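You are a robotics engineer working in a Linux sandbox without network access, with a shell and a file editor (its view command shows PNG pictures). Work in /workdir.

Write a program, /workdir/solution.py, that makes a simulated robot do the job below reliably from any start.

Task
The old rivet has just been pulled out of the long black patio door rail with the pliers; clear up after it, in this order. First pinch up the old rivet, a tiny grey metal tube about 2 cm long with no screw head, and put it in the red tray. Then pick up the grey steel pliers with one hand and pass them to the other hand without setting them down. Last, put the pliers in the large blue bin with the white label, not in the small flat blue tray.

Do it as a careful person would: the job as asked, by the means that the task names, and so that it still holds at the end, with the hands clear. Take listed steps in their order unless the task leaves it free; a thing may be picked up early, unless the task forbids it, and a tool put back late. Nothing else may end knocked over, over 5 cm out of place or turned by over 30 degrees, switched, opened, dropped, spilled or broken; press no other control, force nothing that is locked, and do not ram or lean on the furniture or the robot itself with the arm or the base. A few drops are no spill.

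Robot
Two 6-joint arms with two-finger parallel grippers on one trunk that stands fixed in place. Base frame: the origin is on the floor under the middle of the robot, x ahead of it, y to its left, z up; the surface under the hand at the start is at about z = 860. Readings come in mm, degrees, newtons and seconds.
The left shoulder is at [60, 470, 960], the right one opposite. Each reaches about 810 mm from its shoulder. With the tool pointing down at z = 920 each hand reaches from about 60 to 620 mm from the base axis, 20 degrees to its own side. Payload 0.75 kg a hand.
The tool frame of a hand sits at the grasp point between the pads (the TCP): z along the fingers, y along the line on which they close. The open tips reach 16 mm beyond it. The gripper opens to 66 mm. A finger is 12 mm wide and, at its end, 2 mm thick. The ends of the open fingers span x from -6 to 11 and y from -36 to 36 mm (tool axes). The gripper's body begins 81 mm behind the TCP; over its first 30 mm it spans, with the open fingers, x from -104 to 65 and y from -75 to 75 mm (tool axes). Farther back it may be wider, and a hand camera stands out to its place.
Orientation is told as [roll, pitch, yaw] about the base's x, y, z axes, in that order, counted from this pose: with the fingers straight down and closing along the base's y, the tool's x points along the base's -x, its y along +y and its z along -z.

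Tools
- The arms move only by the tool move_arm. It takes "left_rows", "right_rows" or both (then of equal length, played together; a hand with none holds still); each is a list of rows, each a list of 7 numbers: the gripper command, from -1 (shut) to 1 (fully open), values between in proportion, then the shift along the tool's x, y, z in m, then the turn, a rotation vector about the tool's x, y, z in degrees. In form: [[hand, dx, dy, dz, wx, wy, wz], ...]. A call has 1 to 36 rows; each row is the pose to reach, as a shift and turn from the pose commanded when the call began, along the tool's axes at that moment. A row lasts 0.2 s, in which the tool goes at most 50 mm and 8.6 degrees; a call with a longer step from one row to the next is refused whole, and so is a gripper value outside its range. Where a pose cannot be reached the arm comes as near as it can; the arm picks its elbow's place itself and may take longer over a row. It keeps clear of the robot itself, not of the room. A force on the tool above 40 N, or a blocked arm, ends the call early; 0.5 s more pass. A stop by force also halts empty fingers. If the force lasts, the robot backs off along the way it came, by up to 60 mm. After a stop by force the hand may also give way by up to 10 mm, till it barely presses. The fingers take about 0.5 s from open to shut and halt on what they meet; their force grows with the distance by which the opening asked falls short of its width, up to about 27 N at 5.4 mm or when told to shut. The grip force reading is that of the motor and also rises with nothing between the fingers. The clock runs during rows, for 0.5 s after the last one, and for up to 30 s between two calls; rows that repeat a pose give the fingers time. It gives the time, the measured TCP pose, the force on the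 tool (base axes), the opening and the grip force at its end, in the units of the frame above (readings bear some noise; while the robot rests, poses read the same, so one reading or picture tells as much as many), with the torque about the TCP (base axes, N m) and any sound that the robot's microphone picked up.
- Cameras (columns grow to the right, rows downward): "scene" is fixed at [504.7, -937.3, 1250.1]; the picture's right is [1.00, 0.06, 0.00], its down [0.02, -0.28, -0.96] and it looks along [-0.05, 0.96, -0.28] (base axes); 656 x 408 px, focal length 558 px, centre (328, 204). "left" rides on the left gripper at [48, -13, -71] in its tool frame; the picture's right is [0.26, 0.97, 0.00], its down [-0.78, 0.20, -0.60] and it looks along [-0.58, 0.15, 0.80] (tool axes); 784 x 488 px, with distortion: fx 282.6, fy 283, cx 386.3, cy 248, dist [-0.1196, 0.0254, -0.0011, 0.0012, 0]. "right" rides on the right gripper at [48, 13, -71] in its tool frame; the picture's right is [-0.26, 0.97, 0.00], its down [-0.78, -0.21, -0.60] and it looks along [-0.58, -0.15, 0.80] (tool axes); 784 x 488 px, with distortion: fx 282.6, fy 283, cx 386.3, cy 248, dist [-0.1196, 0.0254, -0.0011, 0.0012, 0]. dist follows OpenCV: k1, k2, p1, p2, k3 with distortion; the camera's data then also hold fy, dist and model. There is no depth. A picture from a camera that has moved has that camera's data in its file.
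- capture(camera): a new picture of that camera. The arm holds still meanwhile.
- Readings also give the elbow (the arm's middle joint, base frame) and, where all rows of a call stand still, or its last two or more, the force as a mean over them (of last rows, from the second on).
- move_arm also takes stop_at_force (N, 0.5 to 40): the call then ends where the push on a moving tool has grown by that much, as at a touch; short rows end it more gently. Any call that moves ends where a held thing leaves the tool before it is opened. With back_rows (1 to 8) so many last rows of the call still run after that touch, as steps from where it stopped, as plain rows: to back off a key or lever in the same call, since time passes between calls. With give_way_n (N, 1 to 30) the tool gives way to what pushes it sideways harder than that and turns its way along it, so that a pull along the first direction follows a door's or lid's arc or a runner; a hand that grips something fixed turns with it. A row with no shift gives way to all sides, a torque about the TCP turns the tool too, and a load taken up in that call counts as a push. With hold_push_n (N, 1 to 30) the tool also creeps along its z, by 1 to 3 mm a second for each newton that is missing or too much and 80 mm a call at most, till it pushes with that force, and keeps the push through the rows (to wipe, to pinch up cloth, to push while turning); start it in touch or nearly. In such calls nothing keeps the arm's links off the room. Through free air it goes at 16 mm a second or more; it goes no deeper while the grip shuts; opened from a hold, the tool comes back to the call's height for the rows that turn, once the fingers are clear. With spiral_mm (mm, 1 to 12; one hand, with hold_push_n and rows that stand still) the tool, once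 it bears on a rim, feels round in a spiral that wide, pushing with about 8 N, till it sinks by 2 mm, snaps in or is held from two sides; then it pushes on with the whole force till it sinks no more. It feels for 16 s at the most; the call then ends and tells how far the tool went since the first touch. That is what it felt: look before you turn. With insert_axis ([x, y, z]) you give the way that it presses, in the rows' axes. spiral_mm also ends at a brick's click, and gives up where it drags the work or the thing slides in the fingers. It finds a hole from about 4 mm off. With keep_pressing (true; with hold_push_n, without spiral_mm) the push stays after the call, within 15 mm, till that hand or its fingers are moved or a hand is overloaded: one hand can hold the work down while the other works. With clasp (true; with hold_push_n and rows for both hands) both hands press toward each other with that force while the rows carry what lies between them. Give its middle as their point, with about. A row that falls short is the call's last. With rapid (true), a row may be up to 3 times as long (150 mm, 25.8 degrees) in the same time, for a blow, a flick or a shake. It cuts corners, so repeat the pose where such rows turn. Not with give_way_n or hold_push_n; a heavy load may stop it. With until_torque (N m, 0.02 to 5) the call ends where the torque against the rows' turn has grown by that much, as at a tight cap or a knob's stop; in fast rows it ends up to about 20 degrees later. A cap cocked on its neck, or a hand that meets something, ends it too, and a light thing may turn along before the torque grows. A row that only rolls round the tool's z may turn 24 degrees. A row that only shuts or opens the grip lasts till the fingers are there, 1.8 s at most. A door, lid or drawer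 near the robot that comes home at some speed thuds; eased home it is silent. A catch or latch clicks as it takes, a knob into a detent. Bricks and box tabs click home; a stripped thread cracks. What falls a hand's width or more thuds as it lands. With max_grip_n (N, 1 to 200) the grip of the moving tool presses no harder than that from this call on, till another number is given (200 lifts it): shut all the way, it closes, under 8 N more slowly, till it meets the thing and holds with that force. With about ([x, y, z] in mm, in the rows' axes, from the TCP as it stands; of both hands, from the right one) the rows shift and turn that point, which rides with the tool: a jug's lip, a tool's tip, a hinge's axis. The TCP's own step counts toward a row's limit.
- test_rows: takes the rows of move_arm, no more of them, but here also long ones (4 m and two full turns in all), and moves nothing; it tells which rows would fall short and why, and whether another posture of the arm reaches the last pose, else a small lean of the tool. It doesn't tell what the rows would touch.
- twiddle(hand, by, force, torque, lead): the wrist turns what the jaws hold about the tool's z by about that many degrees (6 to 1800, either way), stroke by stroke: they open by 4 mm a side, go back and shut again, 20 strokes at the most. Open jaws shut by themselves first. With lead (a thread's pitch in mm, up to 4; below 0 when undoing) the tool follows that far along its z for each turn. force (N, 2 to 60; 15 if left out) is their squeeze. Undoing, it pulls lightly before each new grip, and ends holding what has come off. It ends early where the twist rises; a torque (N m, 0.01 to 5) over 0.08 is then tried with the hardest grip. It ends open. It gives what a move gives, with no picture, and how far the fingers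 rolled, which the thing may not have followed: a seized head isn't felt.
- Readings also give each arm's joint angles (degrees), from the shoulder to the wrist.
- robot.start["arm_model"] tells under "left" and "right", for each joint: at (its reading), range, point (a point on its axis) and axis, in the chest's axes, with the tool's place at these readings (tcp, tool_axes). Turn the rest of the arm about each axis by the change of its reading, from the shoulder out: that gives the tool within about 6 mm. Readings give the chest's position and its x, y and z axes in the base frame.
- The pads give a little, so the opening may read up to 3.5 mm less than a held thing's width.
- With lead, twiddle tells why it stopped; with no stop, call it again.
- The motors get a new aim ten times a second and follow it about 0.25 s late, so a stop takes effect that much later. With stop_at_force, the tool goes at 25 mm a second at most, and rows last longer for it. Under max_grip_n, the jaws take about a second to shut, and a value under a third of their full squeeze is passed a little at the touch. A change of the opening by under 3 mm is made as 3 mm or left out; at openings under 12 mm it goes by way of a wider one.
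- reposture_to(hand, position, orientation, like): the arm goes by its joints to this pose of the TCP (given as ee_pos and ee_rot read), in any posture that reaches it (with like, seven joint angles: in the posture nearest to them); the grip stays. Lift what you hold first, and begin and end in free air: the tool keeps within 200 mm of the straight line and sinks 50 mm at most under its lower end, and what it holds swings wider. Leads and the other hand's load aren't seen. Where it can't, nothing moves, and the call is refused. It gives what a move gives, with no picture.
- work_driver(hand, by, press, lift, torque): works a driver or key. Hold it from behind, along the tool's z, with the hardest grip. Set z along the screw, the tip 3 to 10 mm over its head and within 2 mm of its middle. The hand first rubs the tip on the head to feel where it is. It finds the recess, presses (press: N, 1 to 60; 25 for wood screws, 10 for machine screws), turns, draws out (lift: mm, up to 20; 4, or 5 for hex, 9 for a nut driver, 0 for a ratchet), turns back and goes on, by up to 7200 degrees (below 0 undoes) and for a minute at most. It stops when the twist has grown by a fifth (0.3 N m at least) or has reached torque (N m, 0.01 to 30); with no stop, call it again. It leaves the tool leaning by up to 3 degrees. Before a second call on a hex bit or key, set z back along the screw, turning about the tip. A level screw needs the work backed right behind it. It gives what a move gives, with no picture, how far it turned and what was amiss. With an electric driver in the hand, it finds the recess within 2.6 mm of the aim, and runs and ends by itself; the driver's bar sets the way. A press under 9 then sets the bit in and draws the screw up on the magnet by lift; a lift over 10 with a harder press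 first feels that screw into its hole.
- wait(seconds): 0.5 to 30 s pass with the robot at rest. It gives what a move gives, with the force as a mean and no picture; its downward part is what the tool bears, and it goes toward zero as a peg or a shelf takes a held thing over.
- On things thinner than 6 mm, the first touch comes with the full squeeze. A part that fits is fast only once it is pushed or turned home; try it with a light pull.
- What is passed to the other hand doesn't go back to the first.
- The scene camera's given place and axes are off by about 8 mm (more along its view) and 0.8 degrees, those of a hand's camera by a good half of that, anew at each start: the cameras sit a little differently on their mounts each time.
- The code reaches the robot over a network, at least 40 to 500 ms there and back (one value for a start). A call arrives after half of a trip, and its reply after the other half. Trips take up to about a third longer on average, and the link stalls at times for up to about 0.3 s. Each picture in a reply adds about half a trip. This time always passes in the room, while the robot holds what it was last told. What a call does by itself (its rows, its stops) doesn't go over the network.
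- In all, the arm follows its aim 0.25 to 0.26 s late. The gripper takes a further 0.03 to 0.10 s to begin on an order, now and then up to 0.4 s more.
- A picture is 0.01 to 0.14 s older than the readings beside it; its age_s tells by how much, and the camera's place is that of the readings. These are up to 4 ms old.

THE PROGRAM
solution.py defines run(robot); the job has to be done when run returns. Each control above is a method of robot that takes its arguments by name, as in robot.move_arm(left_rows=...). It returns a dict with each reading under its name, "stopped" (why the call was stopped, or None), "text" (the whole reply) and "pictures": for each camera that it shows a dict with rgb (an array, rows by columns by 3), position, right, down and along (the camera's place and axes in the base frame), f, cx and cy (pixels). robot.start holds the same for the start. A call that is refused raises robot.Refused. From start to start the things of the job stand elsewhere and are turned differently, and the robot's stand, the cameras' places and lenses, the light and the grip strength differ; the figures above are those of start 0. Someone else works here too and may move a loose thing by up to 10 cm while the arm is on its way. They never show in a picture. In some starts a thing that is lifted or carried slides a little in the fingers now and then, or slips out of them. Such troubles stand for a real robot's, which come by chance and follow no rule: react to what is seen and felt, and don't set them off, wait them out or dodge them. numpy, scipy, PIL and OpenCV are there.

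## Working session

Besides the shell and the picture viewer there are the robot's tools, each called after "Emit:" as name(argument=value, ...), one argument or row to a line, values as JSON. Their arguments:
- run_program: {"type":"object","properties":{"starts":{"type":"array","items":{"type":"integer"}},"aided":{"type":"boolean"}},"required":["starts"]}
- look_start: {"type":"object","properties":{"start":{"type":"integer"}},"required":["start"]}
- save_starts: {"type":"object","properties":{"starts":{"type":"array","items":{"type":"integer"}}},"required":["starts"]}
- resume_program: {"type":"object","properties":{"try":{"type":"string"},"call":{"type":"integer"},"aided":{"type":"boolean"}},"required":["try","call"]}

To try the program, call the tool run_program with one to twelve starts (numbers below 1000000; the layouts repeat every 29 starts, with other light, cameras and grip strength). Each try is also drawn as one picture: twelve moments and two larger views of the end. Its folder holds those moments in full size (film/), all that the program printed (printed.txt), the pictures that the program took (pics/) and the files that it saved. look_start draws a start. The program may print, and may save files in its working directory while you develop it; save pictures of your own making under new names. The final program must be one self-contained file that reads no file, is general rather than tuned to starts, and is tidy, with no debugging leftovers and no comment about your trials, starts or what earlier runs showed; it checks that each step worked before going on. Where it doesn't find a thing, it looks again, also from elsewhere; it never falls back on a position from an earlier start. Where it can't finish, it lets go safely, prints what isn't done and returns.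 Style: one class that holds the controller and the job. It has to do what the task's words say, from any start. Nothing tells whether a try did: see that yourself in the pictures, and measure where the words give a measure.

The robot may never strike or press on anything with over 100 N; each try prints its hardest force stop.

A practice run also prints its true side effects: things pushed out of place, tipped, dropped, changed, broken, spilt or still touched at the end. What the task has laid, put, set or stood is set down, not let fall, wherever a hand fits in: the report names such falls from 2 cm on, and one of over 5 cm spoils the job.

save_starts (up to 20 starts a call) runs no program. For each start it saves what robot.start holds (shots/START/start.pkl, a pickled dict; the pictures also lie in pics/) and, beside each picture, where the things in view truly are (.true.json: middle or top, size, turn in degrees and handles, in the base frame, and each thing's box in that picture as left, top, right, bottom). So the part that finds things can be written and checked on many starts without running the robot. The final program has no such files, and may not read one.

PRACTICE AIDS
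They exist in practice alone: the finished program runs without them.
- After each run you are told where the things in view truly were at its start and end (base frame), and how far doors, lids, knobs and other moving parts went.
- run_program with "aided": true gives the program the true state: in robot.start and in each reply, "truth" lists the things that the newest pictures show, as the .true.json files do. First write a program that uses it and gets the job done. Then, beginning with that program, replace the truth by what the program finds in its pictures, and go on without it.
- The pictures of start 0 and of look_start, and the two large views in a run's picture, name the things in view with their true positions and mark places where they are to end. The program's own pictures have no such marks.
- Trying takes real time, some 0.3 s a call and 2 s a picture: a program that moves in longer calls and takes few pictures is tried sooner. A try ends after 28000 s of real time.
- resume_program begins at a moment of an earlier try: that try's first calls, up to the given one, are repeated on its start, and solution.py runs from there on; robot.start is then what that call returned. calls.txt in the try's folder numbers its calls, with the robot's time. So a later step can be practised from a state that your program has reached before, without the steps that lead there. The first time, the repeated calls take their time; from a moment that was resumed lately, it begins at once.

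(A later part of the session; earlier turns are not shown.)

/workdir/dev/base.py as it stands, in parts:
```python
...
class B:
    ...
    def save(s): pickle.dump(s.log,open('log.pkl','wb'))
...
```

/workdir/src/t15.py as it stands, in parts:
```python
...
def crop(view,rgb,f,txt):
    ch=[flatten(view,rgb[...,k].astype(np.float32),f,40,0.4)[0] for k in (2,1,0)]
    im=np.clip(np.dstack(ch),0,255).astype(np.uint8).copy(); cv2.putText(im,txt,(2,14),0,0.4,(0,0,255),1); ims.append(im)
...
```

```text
truly, parts that move: worn wheel at the rail's vice end turns from 0 (shut) to 360 (open) degrees: 0 at the start, 0 to 0 on the way, 0 at the end; driver chuck turns from 0 (shut) to 360 (open) degrees: -0 at the start, -0 to -0 on the way, -0 at the end; torque collar turns from 0 (shut) to 240 (open) degrees: 80 at the start, 80 to 80 on the way, 80 at the end; direction switch slides from 0 (shut) to 14 (open) mm: 14 at the start, 14 to 14 on the way, 14 at the end; driver trigger slides from 0 (shut) to 8 (open) mm: -0 at the start, -0 to -0 on the way, -0 at the end; pliers handle turns from 0 (shut) to 26 (open) degrees: 11 at the start, -0 to 11.6 on the way, 0 at the end; orange rear battery latch turns from 0 (shut) to 7 (open) degrees: -0 at the start, -0 to -0 on the way, -0 at the end; nylon roller wheel turns from 0 (shut) to 360 (open) degrees: -0 at the start, -0 to -0 on the way, -0 at the end
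Done: put the rivet in the red tray
Done: pass the pliers to the other hand
Done: put the pliers in the blue bin
Done: take the hands clear

start 222: the program ran to its end; ended at 265 s after 93 calls; force stops 0; side effects: none; picture: runs/027_start222/film.png
truly, at the start (base frame, mm): red scrap tray middle [492.0, -251.0, 875.0], turned 84.0 degrees; slip-joint pliers middle [695.0, -92.0, 866.0], turned -149.0 degrees; blue roller bin middle [590.0, 123.0, 890.0], turned -162.0 degrees; old slotted screw middle [429.0, 154.0, 898.0], turned 0.0 degrees; worn door roller middle [419.0, 192.0, 896.0], turned -91.0 degrees; worn wheel at the rail's vice end middle [409.0, 213.0, 897.0], turned to 0.0 degrees (shut 0.0, open 360.0); driver chuck middle [403.0, -329.0, 885.0], turned to -0.0 degrees (shut 0.0, open 360.0); torque collar middle [401.0, -356.0, 885.0], turned to 80.0 degrees (shut 0.0, open 240.0); direction switch middle [369.0, -406.0, 885.0], slid to 14.0 (shut 0.0, open 14.0); driver trigger middle [439.0, -394.0, 885.0], slid to -0.0 (shut 0.0, open 8.0); deck board offcut middle [438.0, 334.0, 872.0], turned -90.0 degrees; cordless driver middle [449.0, -420.0, 885.0], turned 86.0 degrees; orange front battery latch middle [543.0, -398.0, 885.0], turned to -0.0 degrees (shut 0.0, open 7.0)
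truly, at the end (base frame, mm): old hollow rivet middle [491.0, -252.0, 866.0], turned -58.0 degrees; red scrap tray middle [492.0, -251.0, 875.0], turned 84.0 degrees; slip-joint pliers middle [585.0, 117.0, 869.0], turned 143.0 degrees; blue roller bin middle [590.0, 123.0, 890.0], turned -162.0 degrees; direction switch middle [369.0, -406.0, 885.0], slid to 14.0 (shut 0.0, open 14.0); torque collar middle [401.0, -356.0, 885.0], turned to 80.0 degrees (shut 0.0, open 240.0); driver chuck middle [403.0, -329.0, 885.0], turned to -0.0 degrees (shut 0.0, open 360.0); cordless driver middle [449.0, -420.0, 885.0], turned 86.0 degrees; driver trigger middle [439.0, -394.0, 885.0], slid to -0.0 (shut 0.0, open 8.0); deck board offcut middle [438.0, 334.0, 872.0], turned -90.0 degrees; patio door rail middle [429.0, 570.0, 898.0], turned -90.0 degrees; orange front battery latch middle [543.0, -398.0, 885.0], turned to -0.0 degrees (shut 0.0, open 7.0); orange-latched battery middle [533.0, -426.0, 885.0], turned 86.0 degrees
truly, parts that move: worn wheel at the rail's vice end turns from 0 (shut) to 360 (open) degrees: 0 at the start, 0 to 0 on the way, 0 at the end; driver chuck turns from 0 (shut) to 360 (open) degrees: -0 at the start, -0 to -0 on the way, -0 at the end; torque collar turns from 0 (shut) to 240 (open) degrees: 80 at the start, 80 to 80 on the way, 80 at the end; direction switch slides from 0 (shut) to 14 (open) mm: 14 at the start, 14 to 14 on the way, 14 at the end; driver trigger slides from 0 (shut) to 8 (open) mm: -0 at the start, -0 to -0 on the way, -0 at the end; orange front battery latch turns from 0 (shut) to 7 (open) degrees: -0 at the start, -0 to -0 on the way, -0 at the end; pliers handle turns from 0 (shut) to 26 (open) degrees: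 11 at the start, -0 to 26 on the way, 0 at the end; nylon roller wheel turns from 0 (shut) to 360 (open) degrees: -0 at the start, -0 to -0 on the way, -0 at the end
Done: put the rivet in the red tray
Done: pass the pliers to the other hand
Done: put the pliers in the blue bin
Done: take the hands clear

start 223: the program ran to its end; ended at 226 s after 86 calls; force stops 0; side effects: none; picture: runs/027_start223/film.png
truly, at the start (base frame, mm): old hollow rivet middle [370.0, -30.0, 862.0], turned -90.0 degrees; red scrap tray middle [367.0, -150.0, 875.0], turned 87.0 degrees; slip-joint pliers middle [579.0, -252.0, 866.0], turned 174.0 degrees; blue roller bin middle [562.0, 18.0, 890.0], turned 171.0 degrees; old slotted screw middle [379.0, 154.0, 898.0], turned 0.0 degrees; worn door roller middle [369.0, 192.0, 896.0], turned -91.0 degrees; worn wheel at the rail's vice end middle [359.0, 213.0, 897.0], turned to 0.0 degrees (shut 0.0, open 360.0); driver chuck middle [353.0, -328.0, 885.0], turned to -0.0 degrees (shut 0.0, open 360.0); torque collar middle [352.0, -356.0, 885.0], turned to 80.0 degrees (shut 0.0, open 240.0); direction switch middle [319.0, -406.0, 885.0], slid to 14.0 (shut 0.0, open 14.0); driver trigger middle [389.0, -394.0, 885.0], slid to -0.0 (shut 0.0, open 8.0); cordless driver middle [399.0, -420.0, 885.0], turned 86.0 degrees; orange front battery latch middle [493.0, -398.0, 885.0], turned to -0.0 degrees (shut 0.0, open 7.0); deck board offcut middle [388.0, 334.0, 872.0], turned -90.0 degrees; pliers handle middle [565.0, -275.0, 864.0], turned to 11.0 degrees (shut 0.0, open 26.0); orange-latched battery middle [483.0, -426.0, 885.0], turned 86.0 degrees
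truly, at the end (base frame, mm): old hollow rivet middle [365.0, -149.0, 866.0], turned -43.0 degrees; red scrap tray middle [367.0, -150.0, 875.0], turned 87.0 degrees; slip-joint pliers middle [555.0, 12.0, 869.0], turned 118.0 degrees; blue roller bin middle [562.0, 18.0, 890.0], turned 171.0 degrees; direction switch middle [319.0, -406.0, 885.0], slid to 14.0 (shut 0.0, open 14.0); torque collar middle [352.0, -356.0, 885.0], turned to 80.0 degrees (shut 0.0, open 240.0); driver chuck middle [353.0, -328.0, 885.0], turned to -0.0 degrees (shut 0.0, open 360.0); driver trigger middle [389.0, -394.0, 885.0], slid to -0.0 (shut 0.0, open 8.0); cordless driver middle [399.0, -420.0, 885.0], turned 86.0 degrees; deck board offcut middle [388.0, 334.0, 872.0], turned -90.0 degrees; orange front battery latch middle [493.0, -398.0, 885.0], turned to -0.0 degrees (shut 0.0, open 7.0); orange-latched battery middle [483.0, -426.0, 885.0], turned 86.0 degrees; patio door rail middle [379.0, 570.0, 898.0], turned -90.0 degrees
truly, parts that move: worn wheel at the rail's vice end turns from 0 (shut) to 360 (open) degrees: 0 at the start, 0 to 0 on the way, 0 at the end; driver chuck turns from 0 (shut) to 360 (open) degrees: -0 at the start, -0 to -0 on the way, -0 at the end; torque collar turns from 0 (shut) to 240 (open) degrees: 80 at the start, 80 to 80 on the way, 80 at the end; direction switch slides from 0 (shut) to 14 (open) mm: 14 at the start, 14 to 14 on the way, 14 at the end; driver trigger slides from 0 (shut) to 8 (open) mm: -0 at the start, -0 to -0 on the way, -0 at the end; orange front battery latch turns from 0 (shut) to 7 (open) degrees: -0 at the start, -0 to -0 on the way, -0 at the end; pliers handle turns from 0 (shut) to 26 (open) degrees: 11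 at the start, -0 to 26 on the way, 0 at the end; steel roller wheel turns from 0 (shut) to 360 (open) degrees: -0 at the start, -0 to -0 on the way, -0 at the end
Done: put the rivet in the red tray
Done: pass the pliers to the other hand
Done: put the pliers in the blue bin
Done: take the hands clear

start 224: the program ran to its end; ended at 202 s after 81 calls; force stops 0; side effects: none; picture: runs/027_start224/film.png
truly, at the start (base frame, mm): old hollow rivet middle [370.0, -80.0, 862.0], turned -90.0 degrees; red scrap tray middle [429.0, -291.0, 875.0], turned -86.0 degrees; slip-joint pliers middle [700.0, -278.0, 866.0], turned -112.0 degrees; blue roller bin middle [534.0, 79.0, 890.0], turned 84.0 degrees; old slotted screw middle [379.0, 104.0, 898.0], turned 0.0 degrees; worn door roller middle [369.0, 142.0, 896.0], turned -91.0 degrees; worn wheel at the rail's vice end middle [359.0, 163.0, 897.0], turned to 0.0 degrees (shut 0.0, open 360.0); driver chuck middle [353.0, -378.0, 885.0], turned to -0.0 degrees (shut 0.0, open 360.0); torque collar middle [352.0, -406.0, 885.0], turned to 80.0 degrees (shut 0.0, open 240.0); driver trigger middle [389.0, -444.0, 885.0], slid to -0.0 (shut 0.0, open 8.0); direction switch middle [319.0, -456.0, 885.0], slid to 14.0 (shut 0.0, open 14.0); cordless driver middle [399.0, -470.0, 885.0], turned 86.0 degrees; orange front battery latch middle [493.0, -448.0, 885.0], turned to -0.0 degrees (shut 0.0, open 7.0); deck board offcut middle [388.0, 284.0, 872.0], turned -90.0 degrees; orange-latched battery middle [483.0, -476.0, 885.0], turned 86.0 degrees
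truly, at the end (base frame, mm): old hollow rivet middle [430.0, -287.0, 866.0], turned -72.0 degrees; red scrap tray middle [429.0, -291.0, 875.0], turned -86.0 degrees; slip-joint pliers middle [524.0, 78.0, 869.0], turned 137.0 degrees; blue roller bin middle [534.0, 79.0, 890.0], turned 84.0 degrees; driver chuck middle [353.0, -378.0, 885.0], turned to -0.0 degrees (shut 0.0, open 360.0); torque collar middle [352.0, -406.0, 885.0], turned to 80.0 degrees (shut 0.0, open 240.0); direction switch middle [319.0, -456.0, 885.0], slid to 14.0 (shut 0.0, open 14.0); driver trigger middle [389.0, -444.0, 885.0], slid to -0.0 (shut 0.0, open 8.0); deck board offcut middle [388.0, 284.0, 872.0], turned -90.0 degrees; cordless driver middle [399.0, -470.0, 885.0], turned 86.0 degrees; patio door rail middle [379.0, 520.0, 898.0], turned -90.0 degrees; orange front battery latch middle [493.0, -448.0, 885.0], turned to -0.0 degrees (shut 0.0, open 7.0); orange-latched battery middle [483.0, -476.0, 885.0], turned 86.0 degrees; pliers handle middle [528.0, 95.0, 871.0], turned to -0.0 degrees (shut 0.0, open 26.0)
truly, parts that move: worn wheel at the rail's vice end turns from 0 (shut) to 360 (open) degrees: 0 at the start, 0 to 0 on the way, 0 at the end; driver chuck turns from 0 (shut) to 360 (open) degrees: -0 at the start, -0 to -0 on the way, -0 at the end; torque collar turns from 0 (shut) to 240 (open) degrees: 80 at the start, 80 to 80 on the way, 80 at the end; driver trigger slides from 0 (shut) to 8 (open) mm: -0 at the start, -0 to -0 on the way, -0 at the end; direction switch slides from 0 (shut) to 14 (open) mm: 14 at the start, 14 to 14 on the way, 14 at the end; orange front battery latch turns from 0 (shut) to 7 (open) degrees: -0 at the start, -0 to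 -0 on the way, -0 at the end; nylon roller wheel turns from 0 (shut) to 360 (open) degrees: -0 at the start, -0 to -0 on the way, -0 at the end; steel roller wheel turns from 0 (shut) to 360 (open) degrees: -0 at the start, -0 to -0 on the way, -0 at the end
Done: put the rivet in the red tray
Done: pass the pliers to the other hand
Done: put the pliers in the blue bin
Done: take the hands clear

start 225: the program ran to its end; ended at 213 s after 77 calls; force stops 0; side effects: none; picture: runs/027_start225/film.png
truly, at the start (base frame, mm): old hollow rivet middle [370.0, -80.0, 862.0], turned -90.0 degrees; red scrap tray middle [451.0, -180.0, 875.0], turned 177.0 degrees; slip-joint pliers middle [579.0, -377.0, 866.0], turned 112.0 degrees; blue roller bin middle [541.0, 6.0, 890.0], turned 178.0 degrees; old slotted screw middle [379.0, 104.0, 898.0], turned 0.0 degrees; worn door roller middle [369.0, 142.0, 896.0], turned -91.0 degrees; worn wheel at the rail's vice end middle [359.0, 163.0, 897.0], turned to 0.0 degrees (shut 0.0, open 360.0); driver chuck middle [353.0, -378.0, 885.0], turned to -0.0 degrees (shut 0.0, open 360.0); torque collar middle [352.0, -406.0, 885.0], turned to 80.0 degrees (shut 0.0, open 240.0); driver trigger middle [389.0, -444.0, 885.0], slid to -0.0 (shut 0.0, open 8.0); direction switch middle [319.0, -456.0, 885.0], slid to 14.0 (shut 0.0, open 14.0); cordless driver middle [399.0, -470.0, 885.0], turned 86.0 degrees; orange front battery latch middle [493.0, -448.0, 885.0], turned to -0.0 degrees (shut 0.0, open 7.0); pliers handle middle [553.0, -375.0, 864.0], turned to 11.0 degrees (shut 0.0, open 26.0); deck board offcut middle [388.0, 284.0, 872.0], turned -90.0 degrees; orange-latched battery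 middle [483.0, -476.0, 885.0], turned 86.0 degrees
truly, at the end (base frame, mm): old hollow rivet middle [451.0, -181.0, 866.0], turned -54.0 degrees; red scrap tray middle [451.0, -180.0, 875.0], turned 177.0 degrees; slip-joint pliers middle [532.0, 10.0, 869.0], turned 122.0 degrees; blue roller bin middle [541.0, 6.0, 890.0], turned 178.0 degrees; driver chuck middle [353.0, -378.0, 885.0], turned to -0.0 degrees (shut 0.0, open 360.0); torque collar middle [352.0, -406.0, 885.0], turned to 80.0 degrees (shut 0.0, open 240.0); direction switch middle [319.0, -456.0, 885.0], slid to 14.0 (shut 0.0, open 14.0); driver trigger middle [389.0, -444.0, 885.0], slid to -0.0 (shut 0.0, open 8.0); cordless driver middle [399.0, -470.0, 885.0], turned 86.0 degrees; patio door rail middle [379.0, 520.0, 898.0], turned -90.0 degrees; orange front battery latch middle [493.0, -448.0, 885.0], turned to -0.0 degrees (shut 0.0, open 7.0); orange-latched battery middle [483.0, -476.0, 885.0], turned 86.0 degrees
truly, parts that move: worn wheel at the rail's vice end turns from 0 (shut) to 360 (open) degrees: 0 at the start, 0 to 0 on the way, 0 at the end; driver chuck turns from 0 (shut) to 360 (open) degrees: -0 at the start, -0 to -0 on the way, -0 at the end; torque collar turns from 0 (shut) to 240 (open) degrees: 80 at the start, 80 to 80 on the way, 80 at the end; driver trigger slides from 0 (shut) to 8 (open) mm: -0 at the start, -0 to -0 on the way, -0 at the end; direction switch slides from 0 (shut) to 14 (open) mm: 14 at the start, 14 to 14 on the way, 14 at the end; orange front battery latch turns from 0 (shut) to 7 (open) degrees: -0 at the start, -0 to -0 on the way, -0 at the end; pliers handle turns from 0 (shut) to 26 (open) degrees: 11 at the start, -0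 to 26 on the way, 0 at the end; nylon roller wheel turns from 0 (shut) to 360 (open) degrees: -0 at the start, -0 to -0 on the way, -0 at the end
Done: put the rivet in the red tray
Done: pass the pliers to the other hand
Done: put the pliers in the blue bin
Done: take the hands clear

start 226: the program ran to its end; ended at 194 s after 73 calls; force stops 0; side effects: none; picture: runs/027_start226/film.png
truly, at the start (base frame, mm): old hollow rivet middle [370.0, -30.0, 862.0], turned -90.0 degrees; red scrap tray middle [412.0, -168.0, 875.0], turned -76.0 degrees; slip-joint pliers middle [669.0, -204.0, 866.0], turned -175.0 degrees; blue roller bin middle [532.0, 71.0, 890.0], turned 0.0 degrees; old slotted screw middle [379.0, 154.0, 898.0], turned 0.0 degrees; worn door roller middle [369.0, 192.0, 896.0], turned -91.0 degrees; driver chuck middle [353.0, -329.0, 885.0], turned to -0.0 degrees (shut 0.0, open 360.0); worn wheel at the rail's vice end middle [359.0, 213.0, 897.0], turned to 0.0 degrees (shut 0.0, open 360.0); torque collar middle [351.0, -356.0, 885.0], turned to 80.0 degrees (shut 0.0, open 240.0); direction switch middle [319.0, -406.0, 885.0], slid to 14.0 (shut 0.0, open 14.0); driver trigger middle [389.0, -394.0, 885.0], slid to -0.0 (shut 0.0, open 8.0); cordless driver middle [399.0, -420.0, 885.0], turned 86.0 degrees; deck board offcut middle [388.0, 334.0, 872.0], turned -90.0 degrees; pliers handle middle [659.0, -229.0, 864.0], turned to 11.0 degrees (shut 0.0, open 26.0)
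truly, at the end (base frame, mm): old hollow rivet middle [413.0, -169.0, 866.0], turned -46.0 degrees; red scrap tray middle [412.0, -168.0, 875.0], turned -76.0 degrees; slip-joint pliers middle [525.0, 68.0, 869.0], turned 125.0 degrees; blue roller bin middle [532.0, 71.0, 890.0], turned 0.0 degrees; direction switch middle [319.0, -406.0, 885.0], slid to 14.0 (shut 0.0, open 14.0); torque collar middle [351.0, -356.0, 885.0], turned to 80.0 degrees (shut 0.0, open 240.0); driver chuck middle [353.0, -329.0, 885.0], turned to -0.0 degrees (shut 0.0, open 360.0); cordless driver middle [399.0, -420.0, 885.0], turned 86.0 degrees; driver trigger middle [389.0, -394.0, 885.0], slid to -0.0 (shut 0.0, open 8.0); deck board offcut middle [388.0, 334.0, 872.0], turned -90.0 degrees; orange front battery latch middle [493.0, -398.0, 885.0], turned to -0.0 degrees (shut 0.0, open 7.0); patio door rail middle [379.0, 570.0, 898.0], turned -90.0 degrees; orange-latched battery middle [483.0, -426.0, 885.0], turned 86.0 degrees
truly, parts that move: driver chuck turns from 0 (shut) to 360 (open) degrees: -0 at the start, -0 to -0 on the way, -0 at the end; worn wheel at the rail's vice end turns from 0 (shut) to 360 (open) degrees: 0 at the start, 0 to 0 on the way, 0 at the end; torque collar turns from 0 (shut) to 240 (open) degrees: 80 at the start, 80 to 80 on the way, 80 at the end; direction switch slides from 0 (shut) to 14 (open) mm: 14 at the start, 14 to 14 on the way, 14 at the end; driver trigger slides from 0 (shut) to 8 (open) mm: -0 at the start, -0 to -0 on the way, -0 at the end; pliers handle turns from 0 (shut) to 26 (open) degrees: 11 at the start, -0 to 26 on the way, 0 at the end; nylon roller wheel turns from 0 (shut) to 360 (open) degrees: -0 at the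 start, -0 to -0 on the way, -0 at the end; orange front battery latch turns from 0 (shut) to 7 (open) degrees: -0 at the start, -0 to -0 on the way, -0 at the end
Done: put the rivet in the red tray
Done: pass the pliers to the other hand
Done: put the pliers in the blue bin
Done: take the hands clear
```

```bash
cd /workdir/runs; head -c 1200 027_start221/calls.txt; echo; grep -n -i "stop" 027_start221/calls.txt | cut -c1-300; python3 - <<'E'
from PIL import Image, ImageDraw
import glob
m=Image.new('RGB',(1280,1200))
fs=sorted(glob.glob('027_start215/film/*'))
for k,f in enumerate(fs):
    im=Image.open(f).crop((120,90,520,340)).resize((320,200)); ImageDraw.Draw(im).text((3,3),'215 '+f.split('/')[-1],fill='yellow'); m.paste(im,(k%4*320,k//4*200))
f=sorted(glob.glob('027_start218/film/*'))[-1]
m.paste(Image.open(f).crop((180,200,460,370)).resize((980,595)),(0,602))
m.save('/workdir/src/m.png')
E
```

```text
1 8.7 s move_arm
2 12.7 s move_arm
3 13.2 s capture
4 19.3 s move_arm
5 19.8 s capture
6 24.1 s move_arm
7 26.3 s move_arm
8 26.8 s capture
9 29.9 s move_arm
10 32.1 s move_arm
11 32.6 s capture
12 35.2 s move_arm
13 36.6 s move_arm
14 38.0 s move_arm
15 39.3 s move_arm
16 41.3 s move_arm
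17 44.1 s move_arm
18 49.9 s move_arm
19 52.2 s move_arm
20 52.7 s capture
21 56.2 s move_arm
22 56.7 s capture
23 60.4 s move_arm
24 63.2 s move_arm
25 65.2 s move_arm
26 68.3 s move_arm
27 70.9 s move_arm
28 71.4 s capture
29 76.3 s move_arm
30 80.8 s move_arm
31 81.3 s capture
32 87.2 s move_arm
33 91.6 s move_arm
34 92.2 s capture
35 97.2 s move_arm
36 97.7 s capture
37 101.7 s move_arm
38 102.2 s capture
39 105.2 s move_arm
40 106.0 s capture
41 108.6 s move_arm
42 110.0 s move_arm
43 111.4 s move_arm
44 113.4 s move_arm
45 118.3 s move_arm
46 126.6 s move_arm
47 129.8 s move_arm
48 137.4 s move_arm
49 137.8 s capture
50 142.5 s move_arm
51 145.1 s move_arm
52 145.7 s capture
53 149.1 s move_arm
54 149.5 s capture
55 152.7 s move_arm
56 153.3 s capture
57 156.5 s move_arm
58 158.7 s move_arm
59 160.7 s move_arm
60 164.0 s move_arm
61 170.7 s move_arm
62 178.8 s move_arm
63 181.2 s move_arm
64
```

View /workdir/src/m.png

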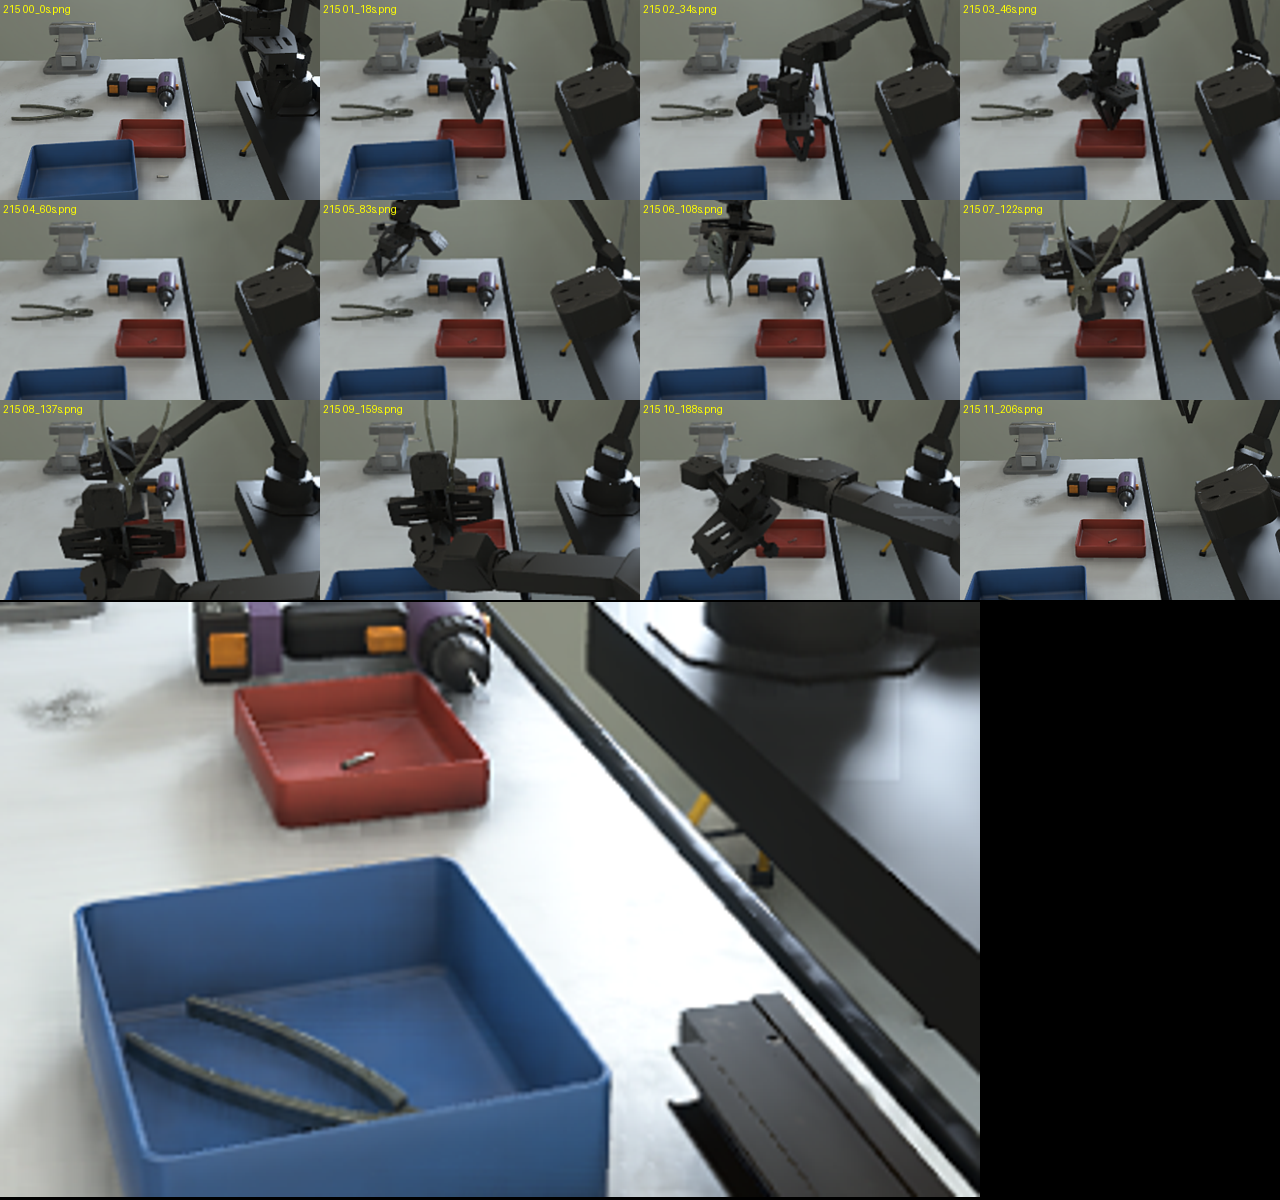

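Emit:
run_program(
  starts=[227,228,229,230,231,4417,18230,77351,250914,503377,731206,998123],
)

```text
start 227: the program ran to its end; ended at 218 s after 86 calls; force stops 0; side effects: none; picture: runs/028_start227/film.png
truly, at the start (base frame, mm): old hollow rivet middle [370.0, -80.0, 862.0], turned -90.0 degrees; red scrap tray middle [434.0, -241.0, 875.0], turned -86.0 degrees; slip-joint pliers middle [610.0, -312.0, 866.0], turned -154.0 degrees; blue roller bin middle [541.0, 82.0, 890.0], turned 92.0 degrees; old slotted screw middle [379.0, 104.0, 898.0], turned 0.0 degrees; worn wheel at the rail's vice end middle [359.0, 163.0, 897.0], turned to 0.0 degrees (shut 0.0, open 360.0); worn door roller middle [369.0, 142.0, 896.0], turned -91.0 degrees; driver chuck middle [353.0, -378.0, 885.0], turned to -0.0 degrees (shut 0.0, open 360.0); torque collar middle [352.0, -406.0, 885.0], turned to 80.0 degrees (shut 0.0, open 240.0); direction switch middle [319.0, -456.0, 885.0], slid to 14.0 (shut 0.0, open 14.0); deck board offcut middle [388.0, 284.0, 872.0], turned -90.0 degrees; driver trigger middle [389.0, -444.0, 885.0], slid to -0.0 (shut 0.0, open 8.0); cordless driver middle [399.0, -470.0, 885.0], turned 86.0 degrees; orange front battery latch middle [493.0, -448.0, 885.0], turned to -0.0 degrees (shut 0.0, open 7.0); orange-latched battery middle [483.0, -476.0, 885.0], turned 86.0 degrees; orange rear battery latch middle [489.0, -504.0, 885.0], turned to -0.0 degrees (shut 0.0, open 7.0)
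truly, at the end (base frame, mm): old hollow rivet middle [434.0, -241.0, 866.0], turned 121.0 degrees; red scrap tray middle [434.0, -241.0, 875.0], turned -86.0 degrees; slip-joint pliers middle [531.0, 81.0, 869.0], turned 146.0 degrees; blue roller bin middle [541.0, 82.0, 890.0], turned 92.0 degrees; driver chuck middle [353.0, -378.0, 885.0], turned to -0.0 degrees (shut 0.0, open 360.0); torque collar middle [352.0, -406.0, 885.0], turned to 80.0 degrees (shut 0.0, open 240.0); direction switch middle [319.0, -456.0, 885.0], slid to 14.0 (shut 0.0, open 14.0); driver trigger middle [389.0, -444.0, 885.0], slid to -0.0 (shut 0.0, open 8.0); cordless driver middle [399.0, -470.0, 885.0], turned 86.0 degrees; deck board offcut middle [388.0, 284.0, 872.0], turned -90.0 degrees; patio door rail middle [379.0, 520.0, 898.0], turned -90.0 degrees; orange front battery latch middle [493.0, -448.0, 885.0], turned to -0.0 degrees (shut 0.0, open 7.0); orange-latched battery middle [483.0, -476.0, 885.0], turned 86.0 degrees; orange rear battery latch middle [489.0, -504.0, 885.0], turned to -0.0 degrees (shut 0.0, open 7.0); pliers handle middle [532.0, 98.0, 871.0], turned to 0.0 degrees (shut 0.0, open 26.0)
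truly, parts that move: worn wheel at the rail's vice end turns from 0 (shut) to 360 (open) degrees: 0 at the start, 0 to 0 on the way, 0 at the end; driver chuck turns from 0 (shut) to 360 (open) degrees: -0 at the start, -0 to -0 on the way, -0 at the end; torque collar turns from 0 (shut) to 240 (open) degrees: 80 at the start, 80 to 80 on the way, 80 at the end; direction switch slides from 0 (shut) to 14 (open) mm: 14 at the start, 14 to 14 on the way, 14 at the end; driver trigger slides from 0 (shut) to 8 (open) mm: -0 at the start, -0 to -0 on the way, -0 at the end; orange front battery latch turns from 0 (shut) to 7 (open) degrees: -0 at the start, -0 to -0 on the way, -0 at the end; orange rear battery latch turns from 0 (shut) to 7 (open) degrees: -0 at the start, -0 to -0 on the way, -0 at the end; pliers handle turns from 0 (shut) to 26 (open) degrees: 11 at the start, -0 to 26 on the way, 0 at the end
Done: put the rivet in the red tray
Done: pass the pliers to the other hand
Done: put the pliers in the blue bin
Done: take the hands clear

start 228: the program ran to its end; ended at 205 s after 78 calls; force stops 0; side effects: none; picture: runs/028_start228/film.png
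truly, at the start (base frame, mm): old hollow rivet middle [370.0, -80.0, 862.0], turned -90.0 degrees; red scrap tray middle [383.0, -224.0, 875.0], turned 174.0 degrees; slip-joint pliers middle [585.0, -223.0, 866.0], turned 143.0 degrees; blue roller bin middle [529.0, -21.0, 890.0], turned 85.0 degrees; patio door rail middle [379.0, 520.0, 898.0], turned -90.0 degrees; driver chuck middle [353.0, -379.0, 885.0], turned to -0.0 degrees (shut 0.0, open 360.0); torque collar middle [351.0, -406.0, 885.0], turned to 80.0 degrees (shut 0.0, open 240.0); direction switch middle [319.0, -456.0, 885.0], slid to 14.0 (shut 0.0, open 14.0); driver trigger middle [389.0, -444.0, 885.0], slid to -0.0 (shut 0.0, open 8.0); cordless driver middle [399.0, -470.0, 885.0], turned 86.0 degrees; deck board offcut middle [388.0, 284.0, 872.0], turned -90.0 degrees; pliers handle middle [561.0, -235.0, 864.0], turned to 11.0 degrees (shut 0.0, open 26.0); orange-latched battery middle [483.0, -476.0, 885.0], turned 86.0 degrees; worn wheel at the rail's vice end middle [359.0, 163.0, 897.0], turned to 0.0 degrees (shut 0.0, open 360.0); worn door roller middle [369.0, 142.0, 896.0], turned -91.0 degrees; old slotted screw middle [379.0, 104.0, 898.0], turned 0.0 degrees
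truly, at the end (base frame, mm): old hollow rivet middle [385.0, -229.0, 866.0], turned 131.0 degrees; red scrap tray middle [383.0, -224.0, 875.0], turned 174.0 degrees; slip-joint pliers middle [525.0, -16.0, 869.0], turned 137.0 degrees; blue roller bin middle [529.0, -21.0, 890.0], turned 85.0 degrees; driver chuck middle [353.0, -379.0, 885.0], turned to -0.0 degrees (shut 0.0, open 360.0); torque collar middle [351.0, -406.0, 885.0], turned to 80.0 degrees (shut 0.0, open 240.0); direction switch middle [319.0, -456.0, 885.0], slid to 14.0 (shut 0.0, open 14.0); driver trigger middle [389.0, -444.0, 885.0], slid to -0.0 (shut 0.0, open 8.0); cordless driver middle [399.0, -470.0, 885.0], turned 86.0 degrees; deck board offcut middle [388.0, 284.0, 872.0], turned -90.0 degrees; patio door rail middle [379.0, 520.0, 898.0], turned -90.0 degrees; orange front battery latch middle [493.0, -448.0, 885.0], turned to -0.0 degrees (shut 0.0, open 7.0); orange-latched battery middle [483.0, -476.0, 885.0], turned 86.0 degrees
truly, parts that move: driver chuck turns from 0 (shut) to 360 (open) degrees: -0 at the start, -0 to -0 on the way, -0 at the end; torque collar turns from 0 (shut) to 240 (open) degrees: 80 at the start, 80 to 80 on the way, 80 at the end; direction switch slides from 0 (shut) to 14 (open) mm: 14 at the start, 14 to 14 on the way, 14 at the end; driver trigger slides from 0 (shut) to 8 (open) mm: -0 at the start, -0 to -0 on the way, -0 at the end; pliers handle turns from 0 (shut) to 26 (open) degrees: 11 at the start, -0 to 26 on the way, -0 at the end; worn wheel at the rail's vice end turns from 0 (shut) to 360 (open) degrees: 0 at the start, 0 to 0 on the way, 0 at the end; nylon roller wheel turns from 0 (shut) to 360 (open) degrees: -0 at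 the start, -0 to -0 on the way, -0 at the end; steel roller wheel turns from 0 (shut) to 360 (open) degrees: -0 at the start, -0 to -0 on the way, -0 at the end
Done: put the rivet in the red tray
Done: pass the pliers to the other hand
Done: put the pliers in the blue bin
Done: take the hands clear

start 229: the program ran to its end; ended at 200 s after 79 calls; force stops 0; side effects: none; picture: runs/028_start229/film.png
truly, at the start (base frame, mm): old hollow rivet middle [370.0, -30.0, 862.0], turned -90.0 degrees; red scrap tray middle [432.0, -251.0, 875.0], turned -82.0 degrees; slip-joint pliers middle [693.0, -236.0, 866.0], turned -109.0 degrees; blue roller bin middle [530.0, 14.0, 890.0], turned 81.0 degrees; old slotted screw middle [379.0, 154.0, 898.0], turned 0.0 degrees; worn door roller middle [369.0, 192.0, 896.0], turned -91.0 degrees; worn wheel at the rail's vice end middle [359.0, 213.0, 897.0], turned to 0.0 degrees (shut 0.0, open 360.0); driver chuck middle [353.0, -328.0, 885.0], turned to -0.0 degrees (shut 0.0, open 360.0); torque collar middle [352.0, -356.0, 885.0], turned to 80.0 degrees (shut 0.0, open 240.0); direction switch middle [319.0, -406.0, 885.0], slid to 14.0 (shut 0.0, open 14.0); driver trigger middle [389.0, -394.0, 885.0], slid to -0.0 (shut 0.0, open 8.0); cordless driver middle [399.0, -420.0, 885.0], turned 86.0 degrees; orange front battery latch middle [493.0, -398.0, 885.0], turned to -0.0 degrees (shut 0.0, open 7.0); deck board offcut middle [388.0, 334.0, 872.0], turned -90.0 degrees; orange-latched battery middle [483.0, -426.0, 885.0], turned 86.0 degrees; orange rear battery latch middle [489.0, -454.0, 885.0], turned to -0.0 degrees (shut 0.0, open 7.0)
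truly, at the end (base frame, mm): old hollow rivet middle [431.0, -252.0, 866.0], turned -58.0 degrees; red scrap tray middle [432.0, -251.0, 875.0], turned -82.0 degrees; slip-joint pliers middle [521.0, 13.0, 869.0], turned 133.0 degrees; blue roller bin middle [530.0, 14.0, 890.0], turned 81.0 degrees; direction switch middle [319.0, -406.0, 885.0], slid to 14.0 (shut 0.0, open 14.0); torque collar middle [352.0, -356.0, 885.0], turned to 80.0 degrees (shut 0.0, open 240.0); driver chuck middle [353.0, -328.0, 885.0], turned to -0.0 degrees (shut 0.0, open 360.0); cordless driver middle [399.0, -420.0, 885.0], turned 86.0 degrees; driver trigger middle [389.0, -394.0, 885.0], slid to -0.0 (shut 0.0, open 8.0); deck board offcut middle [388.0, 334.0, 872.0], turned -90.0 degrees; patio door rail middle [379.0, 570.0, 898.0], turned -90.0 degrees; orange front battery latch middle [493.0, -398.0, 885.0], turned to -0.0 degrees (shut 0.0, open 7.0); orange-latched battery middle [483.0, -426.0, 885.0], turned 86.0 degrees; orange rear battery latch middle [489.0, -454.0, 885.0], turned to -0.0 degrees (shut 0.0, open 7.0)
truly, parts that move: worn wheel at the rail's vice end turns from 0 (shut) to 360 (open) degrees: 0 at the start, 0 to 0 on the way, 0 at the end; driver chuck turns from 0 (shut) to 360 (open) degrees: -0 at the start, -0 to -0 on the way, -0 at the end; torque collar turns from 0 (shut) to 240 (open) degrees: 80 at the start, 80 to 80 on the way, 80 at the end; direction switch slides from 0 (shut) to 14 (open) mm: 14 at the start, 14 to 14 on the way, 14 at the end; driver trigger slides from 0 (shut) to 8 (open) mm: -0 at the start, -0 to -0 on the way, -0 at the end; orange front battery latch turns from 0 (shut) to 7 (open) degrees: -0 at the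 start, -0 to -0 on the way, -0 at the end; orange rear battery latch turns from 0 (shut) to 7 (open) degrees: -0 at the start, -0 to -0 on the way, -0 at the end; nylon roller wheel turns from 0 (shut) to 360 (open) degrees: -0 at the start, -0 to -0 on the way, -0 at the end
Done: put the rivet in the red tray
Done: pass the pliers to the other hand
Done: put the pliers in the blue bin
Done: take the hands clear

start 230: the program ran to its end; ended at 208 s after 74 calls; force stops 0; side effects: none; picture: runs/028_start230/film.png
truly, at the start (base frame, mm): old hollow rivet middle [370.0, -30.0, 862.0], turned -90.0 degrees; red scrap tray middle [417.0, -164.0, 875.0], turned -168.0 degrees; slip-joint pliers middle [647.0, -152.0, 866.0], turned 122.0 degrees; blue roller bin middle [549.0, 83.0, 890.0], turned 172.0 degrees; old slotted screw middle [379.0, 154.0, 898.0], turned 0.0 degrees; worn wheel at the rail's vice end middle [359.0, 213.0, 897.0], turned to 0.0 degrees (shut 0.0, open 360.0); worn door roller middle [369.0, 192.0, 896.0], turned -91.0 degrees; driver chuck middle [353.0, -329.0, 885.0], turned to -0.0 degrees (shut 0.0, open 360.0); torque collar middle [351.0, -356.0, 885.0], turned to 80.0 degrees (shut 0.0, open 240.0); deck board offcut middle [388.0, 334.0, 872.0], turned -90.0 degrees; direction switch middle [319.0, -406.0, 885.0], slid to 14.0 (shut 0.0, open 14.0); driver trigger middle [389.0, -394.0, 885.0], slid to -0.0 (shut 0.0, open 8.0); cordless driver middle [399.0, -420.0, 885.0], turned 86.0 degrees; pliers handle middle [620.0, -154.0, 864.0], turned to 11.0 degrees (shut 0.0, open 26.0); orange-latched battery middle [483.0, -426.0, 885.0], turned 86.0 degrees
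truly, at the end (base frame, mm): old hollow rivet middle [415.0, -164.0, 866.0], turned -51.0 degrees; red scrap tray middle [417.0, -164.0, 875.0], turned -168.0 degrees; slip-joint pliers middle [540.0, 82.0, 869.0], turned 119.0 degrees; blue roller bin middle [549.0, 83.0, 890.0], turned 172.0 degrees; direction switch middle [319.0, -406.0, 885.0], slid to 14.0 (shut 0.0, open 14.0); torque collar middle [351.0, -356.0, 885.0], turned to 80.0 degrees (shut 0.0, open 240.0); driver chuck middle [353.0, -329.0, 885.0], turned to -0.0 degrees (shut 0.0, open 360.0); cordless driver middle [399.0, -420.0, 885.0], turned 86.0 degrees; driver trigger middle [389.0, -394.0, 885.0], slid to -0.0 (shut 0.0, open 8.0); deck board offcut middle [388.0, 334.0, 872.0], turned -90.0 degrees; patio door rail middle [379.0, 570.0, 898.0], turned -90.0 degrees; orange front battery latch middle [493.0, -398.0, 885.0], turned to -0.0 degrees (shut 0.0, open 7.0); orange-latched battery middle [483.0, -426.0, 885.0], turned 86.0 degrees
truly, parts that move: worn wheel at the rail's vice end turns from 0 (shut) to 360 (open) degrees: 0 at the start, 0 to 0 on the way, 0 at the end; driver chuck turns from 0 (shut) to 360 (open) degrees: -0 at the start, -0 to -0 on the way, -0 at the end; torque collar turns from 0 (shut) to 240 (open) degrees: 80 at the start, 80 to 80 on the way, 80 at the end; direction switch slides from 0 (shut) to 14 (open) mm: 14 at the start, 14 to 14 on the way, 14 at the end; driver trigger slides from 0 (shut) to 8 (open) mm: -0 at the start, -0 to -0 on the way, -0 at the end; pliers handle turns from 0 (shut) to 26 (open) degrees: 11 at the start, -0 to 26 on the way, -0 at the end; nylon roller wheel turns from 0 (shut) to 360 (open) degrees: -0 at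 the start, -0 to -0 on the way, -0 at the end; orange front battery latch turns from 0 (shut) to 7 (open) degrees: -0 at the start, -0 to -0 on the way, -0 at the end
Done: put the rivet in the red tray
Done: pass the pliers to the other hand
Done: put the pliers in the blue bin
Done: take the hands clear

start 231: the program ran to its end; ended at 203 s after 75 calls; force stops 0; side effects: none; picture: runs/028_start231/film.png
truly, at the start (base frame, mm): old hollow rivet middle [370.0, -80.0, 862.0], turned -90.0 degrees; red scrap tray middle [433.0, -279.0, 875.0], turned -100.0 degrees; slip-joint pliers middle [670.0, -362.0, 866.0], turned -167.0 degrees; blue roller bin middle [554.0, 58.0, 890.0], turned 180.0 degrees; old slotted screw middle [379.0, 104.0, 898.0], turned 0.0 degrees; worn door roller middle [369.0, 142.0, 896.0], turned -91.0 degrees; worn wheel at the rail's vice end middle [359.0, 163.0, 897.0], turned to 0.0 degrees (shut 0.0, open 360.0); driver chuck middle [353.0, -378.0, 885.0], turned to -0.0 degrees (shut 0.0, open 360.0); torque collar middle [352.0, -406.0, 885.0], turned to 80.0 degrees (shut 0.0, open 240.0); driver trigger middle [389.0, -444.0, 885.0], slid to -0.0 (shut 0.0, open 8.0); direction switch middle [319.0, -456.0, 885.0], slid to 14.0 (shut 0.0, open 14.0); cordless driver middle [399.0, -470.0, 885.0], turned 86.0 degrees; orange front battery latch middle [493.0, -448.0, 885.0], turned to -0.0 degrees (shut 0.0, open 7.0); deck board offcut middle [388.0, 284.0, 872.0], turned -90.0 degrees; orange-latched battery middle [483.0, -476.0, 885.0], turned 86.0 degrees; pliers handle middle [664.0, -388.0, 864.0], turned to 11.0 degrees (shut 0.0, open 26.0)
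truly, at the end (base frame, mm): old hollow rivet middle [432.0, -280.0, 866.0], turned -64.0 degrees; red scrap tray middle [433.0, -279.0, 875.0], turned -100.0 degrees; slip-joint pliers middle [543.0, 60.0, 869.0], turned 126.0 degrees; blue roller bin middle [554.0, 58.0, 890.0], turned 180.0 degrees; driver chuck middle [353.0, -378.0, 885.0], turned to -0.0 degrees (shut 0.0, open 360.0); torque collar middle [352.0, -406.0, 885.0], turned to 80.0 degrees (shut 0.0, open 240.0); direction switch middle [319.0, -456.0, 885.0], slid to 14.0 (shut 0.0, open 14.0); driver trigger middle [389.0, -444.0, 885.0], slid to -0.0 (shut 0.0, open 8.0); cordless driver middle [399.0, -470.0, 885.0], turned 86.0 degrees; deck board offcut middle [388.0, 284.0, 872.0], turned -90.0 degrees; patio door rail middle [379.0, 520.0, 898.0], turned -90.0 degrees; orange front battery latch middle [493.0, -448.0, 885.0], turned to -0.0 degrees (shut 0.0, open 7.0); orange-latched battery middle [483.0, -476.0, 885.0], turned 86.0 degrees
truly, parts that move: worn wheel at the rail's vice end turns from 0 (shut) to 360 (open) degrees: 0 at the start, 0 to 0 on the way, 0 at the end; driver chuck turns from 0 (shut) to 360 (open) degrees: -0 at the start, -0 to -0 on the way, -0 at the end; torque collar turns from 0 (shut) to 240 (open) degrees: 80 at the start, 80 to 80 on the way, 80 at the end; driver trigger slides from 0 (shut) to 8 (open) mm: -0 at the start, -0 to -0 on the way, -0 at the end; direction switch slides from 0 (shut) to 14 (open) mm: 14 at the start, 14 to 14 on the way, 14 at the end; orange front battery latch turns from 0 (shut) to 7 (open) degrees: -0 at the start, -0 to -0 on the way, -0 at the end; pliers handle turns from 0 (shut) to 26 (open) degrees: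 11 at the start, -0 to 26 on the way, -0 at the end; nylon roller wheel turns from 0 (shut) to 360 (open) degrees: -0 at the start, -0 to -0 on the way, -0 at the end
Done: put the rivet in the red tray
Done: pass the pliers to the other hand
Done: put the pliers in the blue bin
Done: take the hands clear

start 4417: the program ran to its end; ended at 197 s after 79 calls; force stops 0; side effects: none; picture: runs/028_start4417/film.png
truly, at the start (base frame, mm): old hollow rivet middle [370.0, -80.0, 862.0], turned -90.0 degrees; red scrap tray middle [440.0, -241.0, 875.0], turned 99.0 degrees; slip-joint pliers middle [659.0, -223.0, 866.0], turned -97.0 degrees; blue roller bin middle [539.0, 37.0, 890.0], turned -163.0 degrees; old slotted screw middle [379.0, 104.0, 898.0], turned 0.0 degrees; worn door roller middle [369.0, 142.0, 896.0], turned -91.0 degrees; worn wheel at the rail's vice end middle [359.0, 163.0, 897.0], turned to 0.0 degrees (shut 0.0, open 360.0); driver chuck middle [353.0, -378.0, 885.0], turned to -0.0 degrees (shut 0.0, open 360.0); torque collar middle [352.0, -406.0, 885.0], turned to 80.0 degrees (shut 0.0, open 240.0); deck board offcut middle [388.0, 284.0, 872.0], turned -90.0 degrees; direction switch middle [319.0, -456.0, 885.0], slid to 14.0 (shut 0.0, open 14.0); driver trigger middle [389.0, -444.0, 885.0], slid to -0.0 (shut 0.0, open 8.0); cordless driver middle [399.0, -470.0, 885.0], turned 86.0 degrees; orange front battery latch middle [493.0, -448.0, 885.0], turned to -0.0 degrees (shut 0.0, open 7.0); orange-latched battery middle [483.0, -476.0, 885.0], turned 86.0 degrees
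truly, at the end (base frame, mm): old hollow rivet middle [449.0, -239.0, 866.0], turned -63.0 degrees; red scrap tray middle [440.0, -241.0, 875.0], turned 99.0 degrees; slip-joint pliers middle [529.0, 36.0, 869.0], turned 143.0 degrees; blue roller bin middle [539.0, 37.0, 890.0], turned -163.0 degrees; driver chuck middle [353.0, -378.0, 885.0], turned to -0.0 degrees (shut 0.0, open 360.0); torque collar middle [352.0, -406.0, 885.0], turned to 80.0 degrees (shut 0.0, open 240.0); direction switch middle [319.0, -456.0, 885.0], slid to 14.0 (shut 0.0, open 14.0); driver trigger middle [389.0, -444.0, 885.0], slid to -0.0 (shut 0.0, open 8.0); cordless driver middle [399.0, -470.0, 885.0], turned 86.0 degrees; deck board offcut middle [388.0, 284.0, 872.0], turned -90.0 degrees; patio door rail middle [379.0, 520.0, 898.0], turned -90.0 degrees; orange front battery latch middle [493.0, -448.0, 885.0], turned to -0.0 degrees (shut 0.0, open 7.0); orange-latched battery middle [483.0, -476.0, 885.0], turned 86.0 degrees
truly, parts that move: worn wheel at the rail's vice end turns from 0 (shut) to 360 (open) degrees: 0 at the start, 0 to 0 on the way, 0 at the end; driver chuck turns from 0 (shut) to 360 (open) degrees: -0 at the start, -0 to -0 on the way, -0 at the end; torque collar turns from 0 (shut) to 240 (open) degrees: 80 at the start, 80 to 80 on the way, 80 at the end; direction switch slides from 0 (shut) to 14 (open) mm: 14 at the start, 14 to 14 on the way, 14 at the end; driver trigger slides from 0 (shut) to 8 (open) mm: -0 at the start, -0 to -0 on the way, -0 at the end; orange front battery latch turns from 0 (shut) to 7 (open) degrees: -0 at the start, -0 to -0 on the way, -0 at the end; nylon roller wheel turns from 0 (shut) to 360 (open) degrees: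 -0 at the start, -0 to -0 on the way, -0 at the end; pliers handle turns from 0 (shut) to 26 (open) degrees: 11 at the start, -0 to 11 on the way, -0 at the end
Done: put the rivet in the red tray
Done: pass the pliers to the other hand
Done: put the pliers in the blue bin
Done: take the hands clear

start 18230: the program ran to its end; ended at 182 s after 74 calls; force stops 0; side effects: none; picture: runs/028_start18230/film.png
truly, at the start (base frame, mm): old hollow rivet middle [370.0, -30.0, 862.0], turned -90.0 degrees; red scrap tray middle [385.0, -186.0, 875.0], turned 76.0 degrees; slip-joint pliers middle [597.0, -274.0, 866.0], turned 11.0 degrees; blue roller bin middle [492.0, 36.0, 890.0], turned 93.0 degrees; old slotted screw middle [379.0, 154.0, 898.0], turned 0.0 degrees; worn wheel at the rail's vice end middle [359.0, 213.0, 897.0], turned to 0.0 degrees (shut 0.0, open 360.0); driver chuck middle [353.0, -328.0, 885.0], turned to -0.0 degrees (shut 0.0, open 360.0); torque collar middle [352.0, -356.0, 885.0], turned to 80.0 degrees (shut 0.0, open 240.0); driver trigger middle [389.0, -394.0, 885.0], slid to -0.0 (shut 0.0, open 8.0); direction switch middle [319.0, -406.0, 885.0], slid to 14.0 (shut 0.0, open 14.0); cordless driver middle [399.0, -420.0, 885.0], turned 86.0 degrees; deck board offcut middle [388.0, 334.0, 872.0], turned -90.0 degrees; orange-latched battery middle [483.0, -426.0, 885.0], turned 86.0 degrees; pliers handle middle [604.0, -248.0, 864.0], turned to 11.0 degrees (shut 0.0, open 26.0); orange rear battery latch middle [489.0, -454.0, 885.0], turned to -0.0 degrees (shut 0.0, open 7.0)
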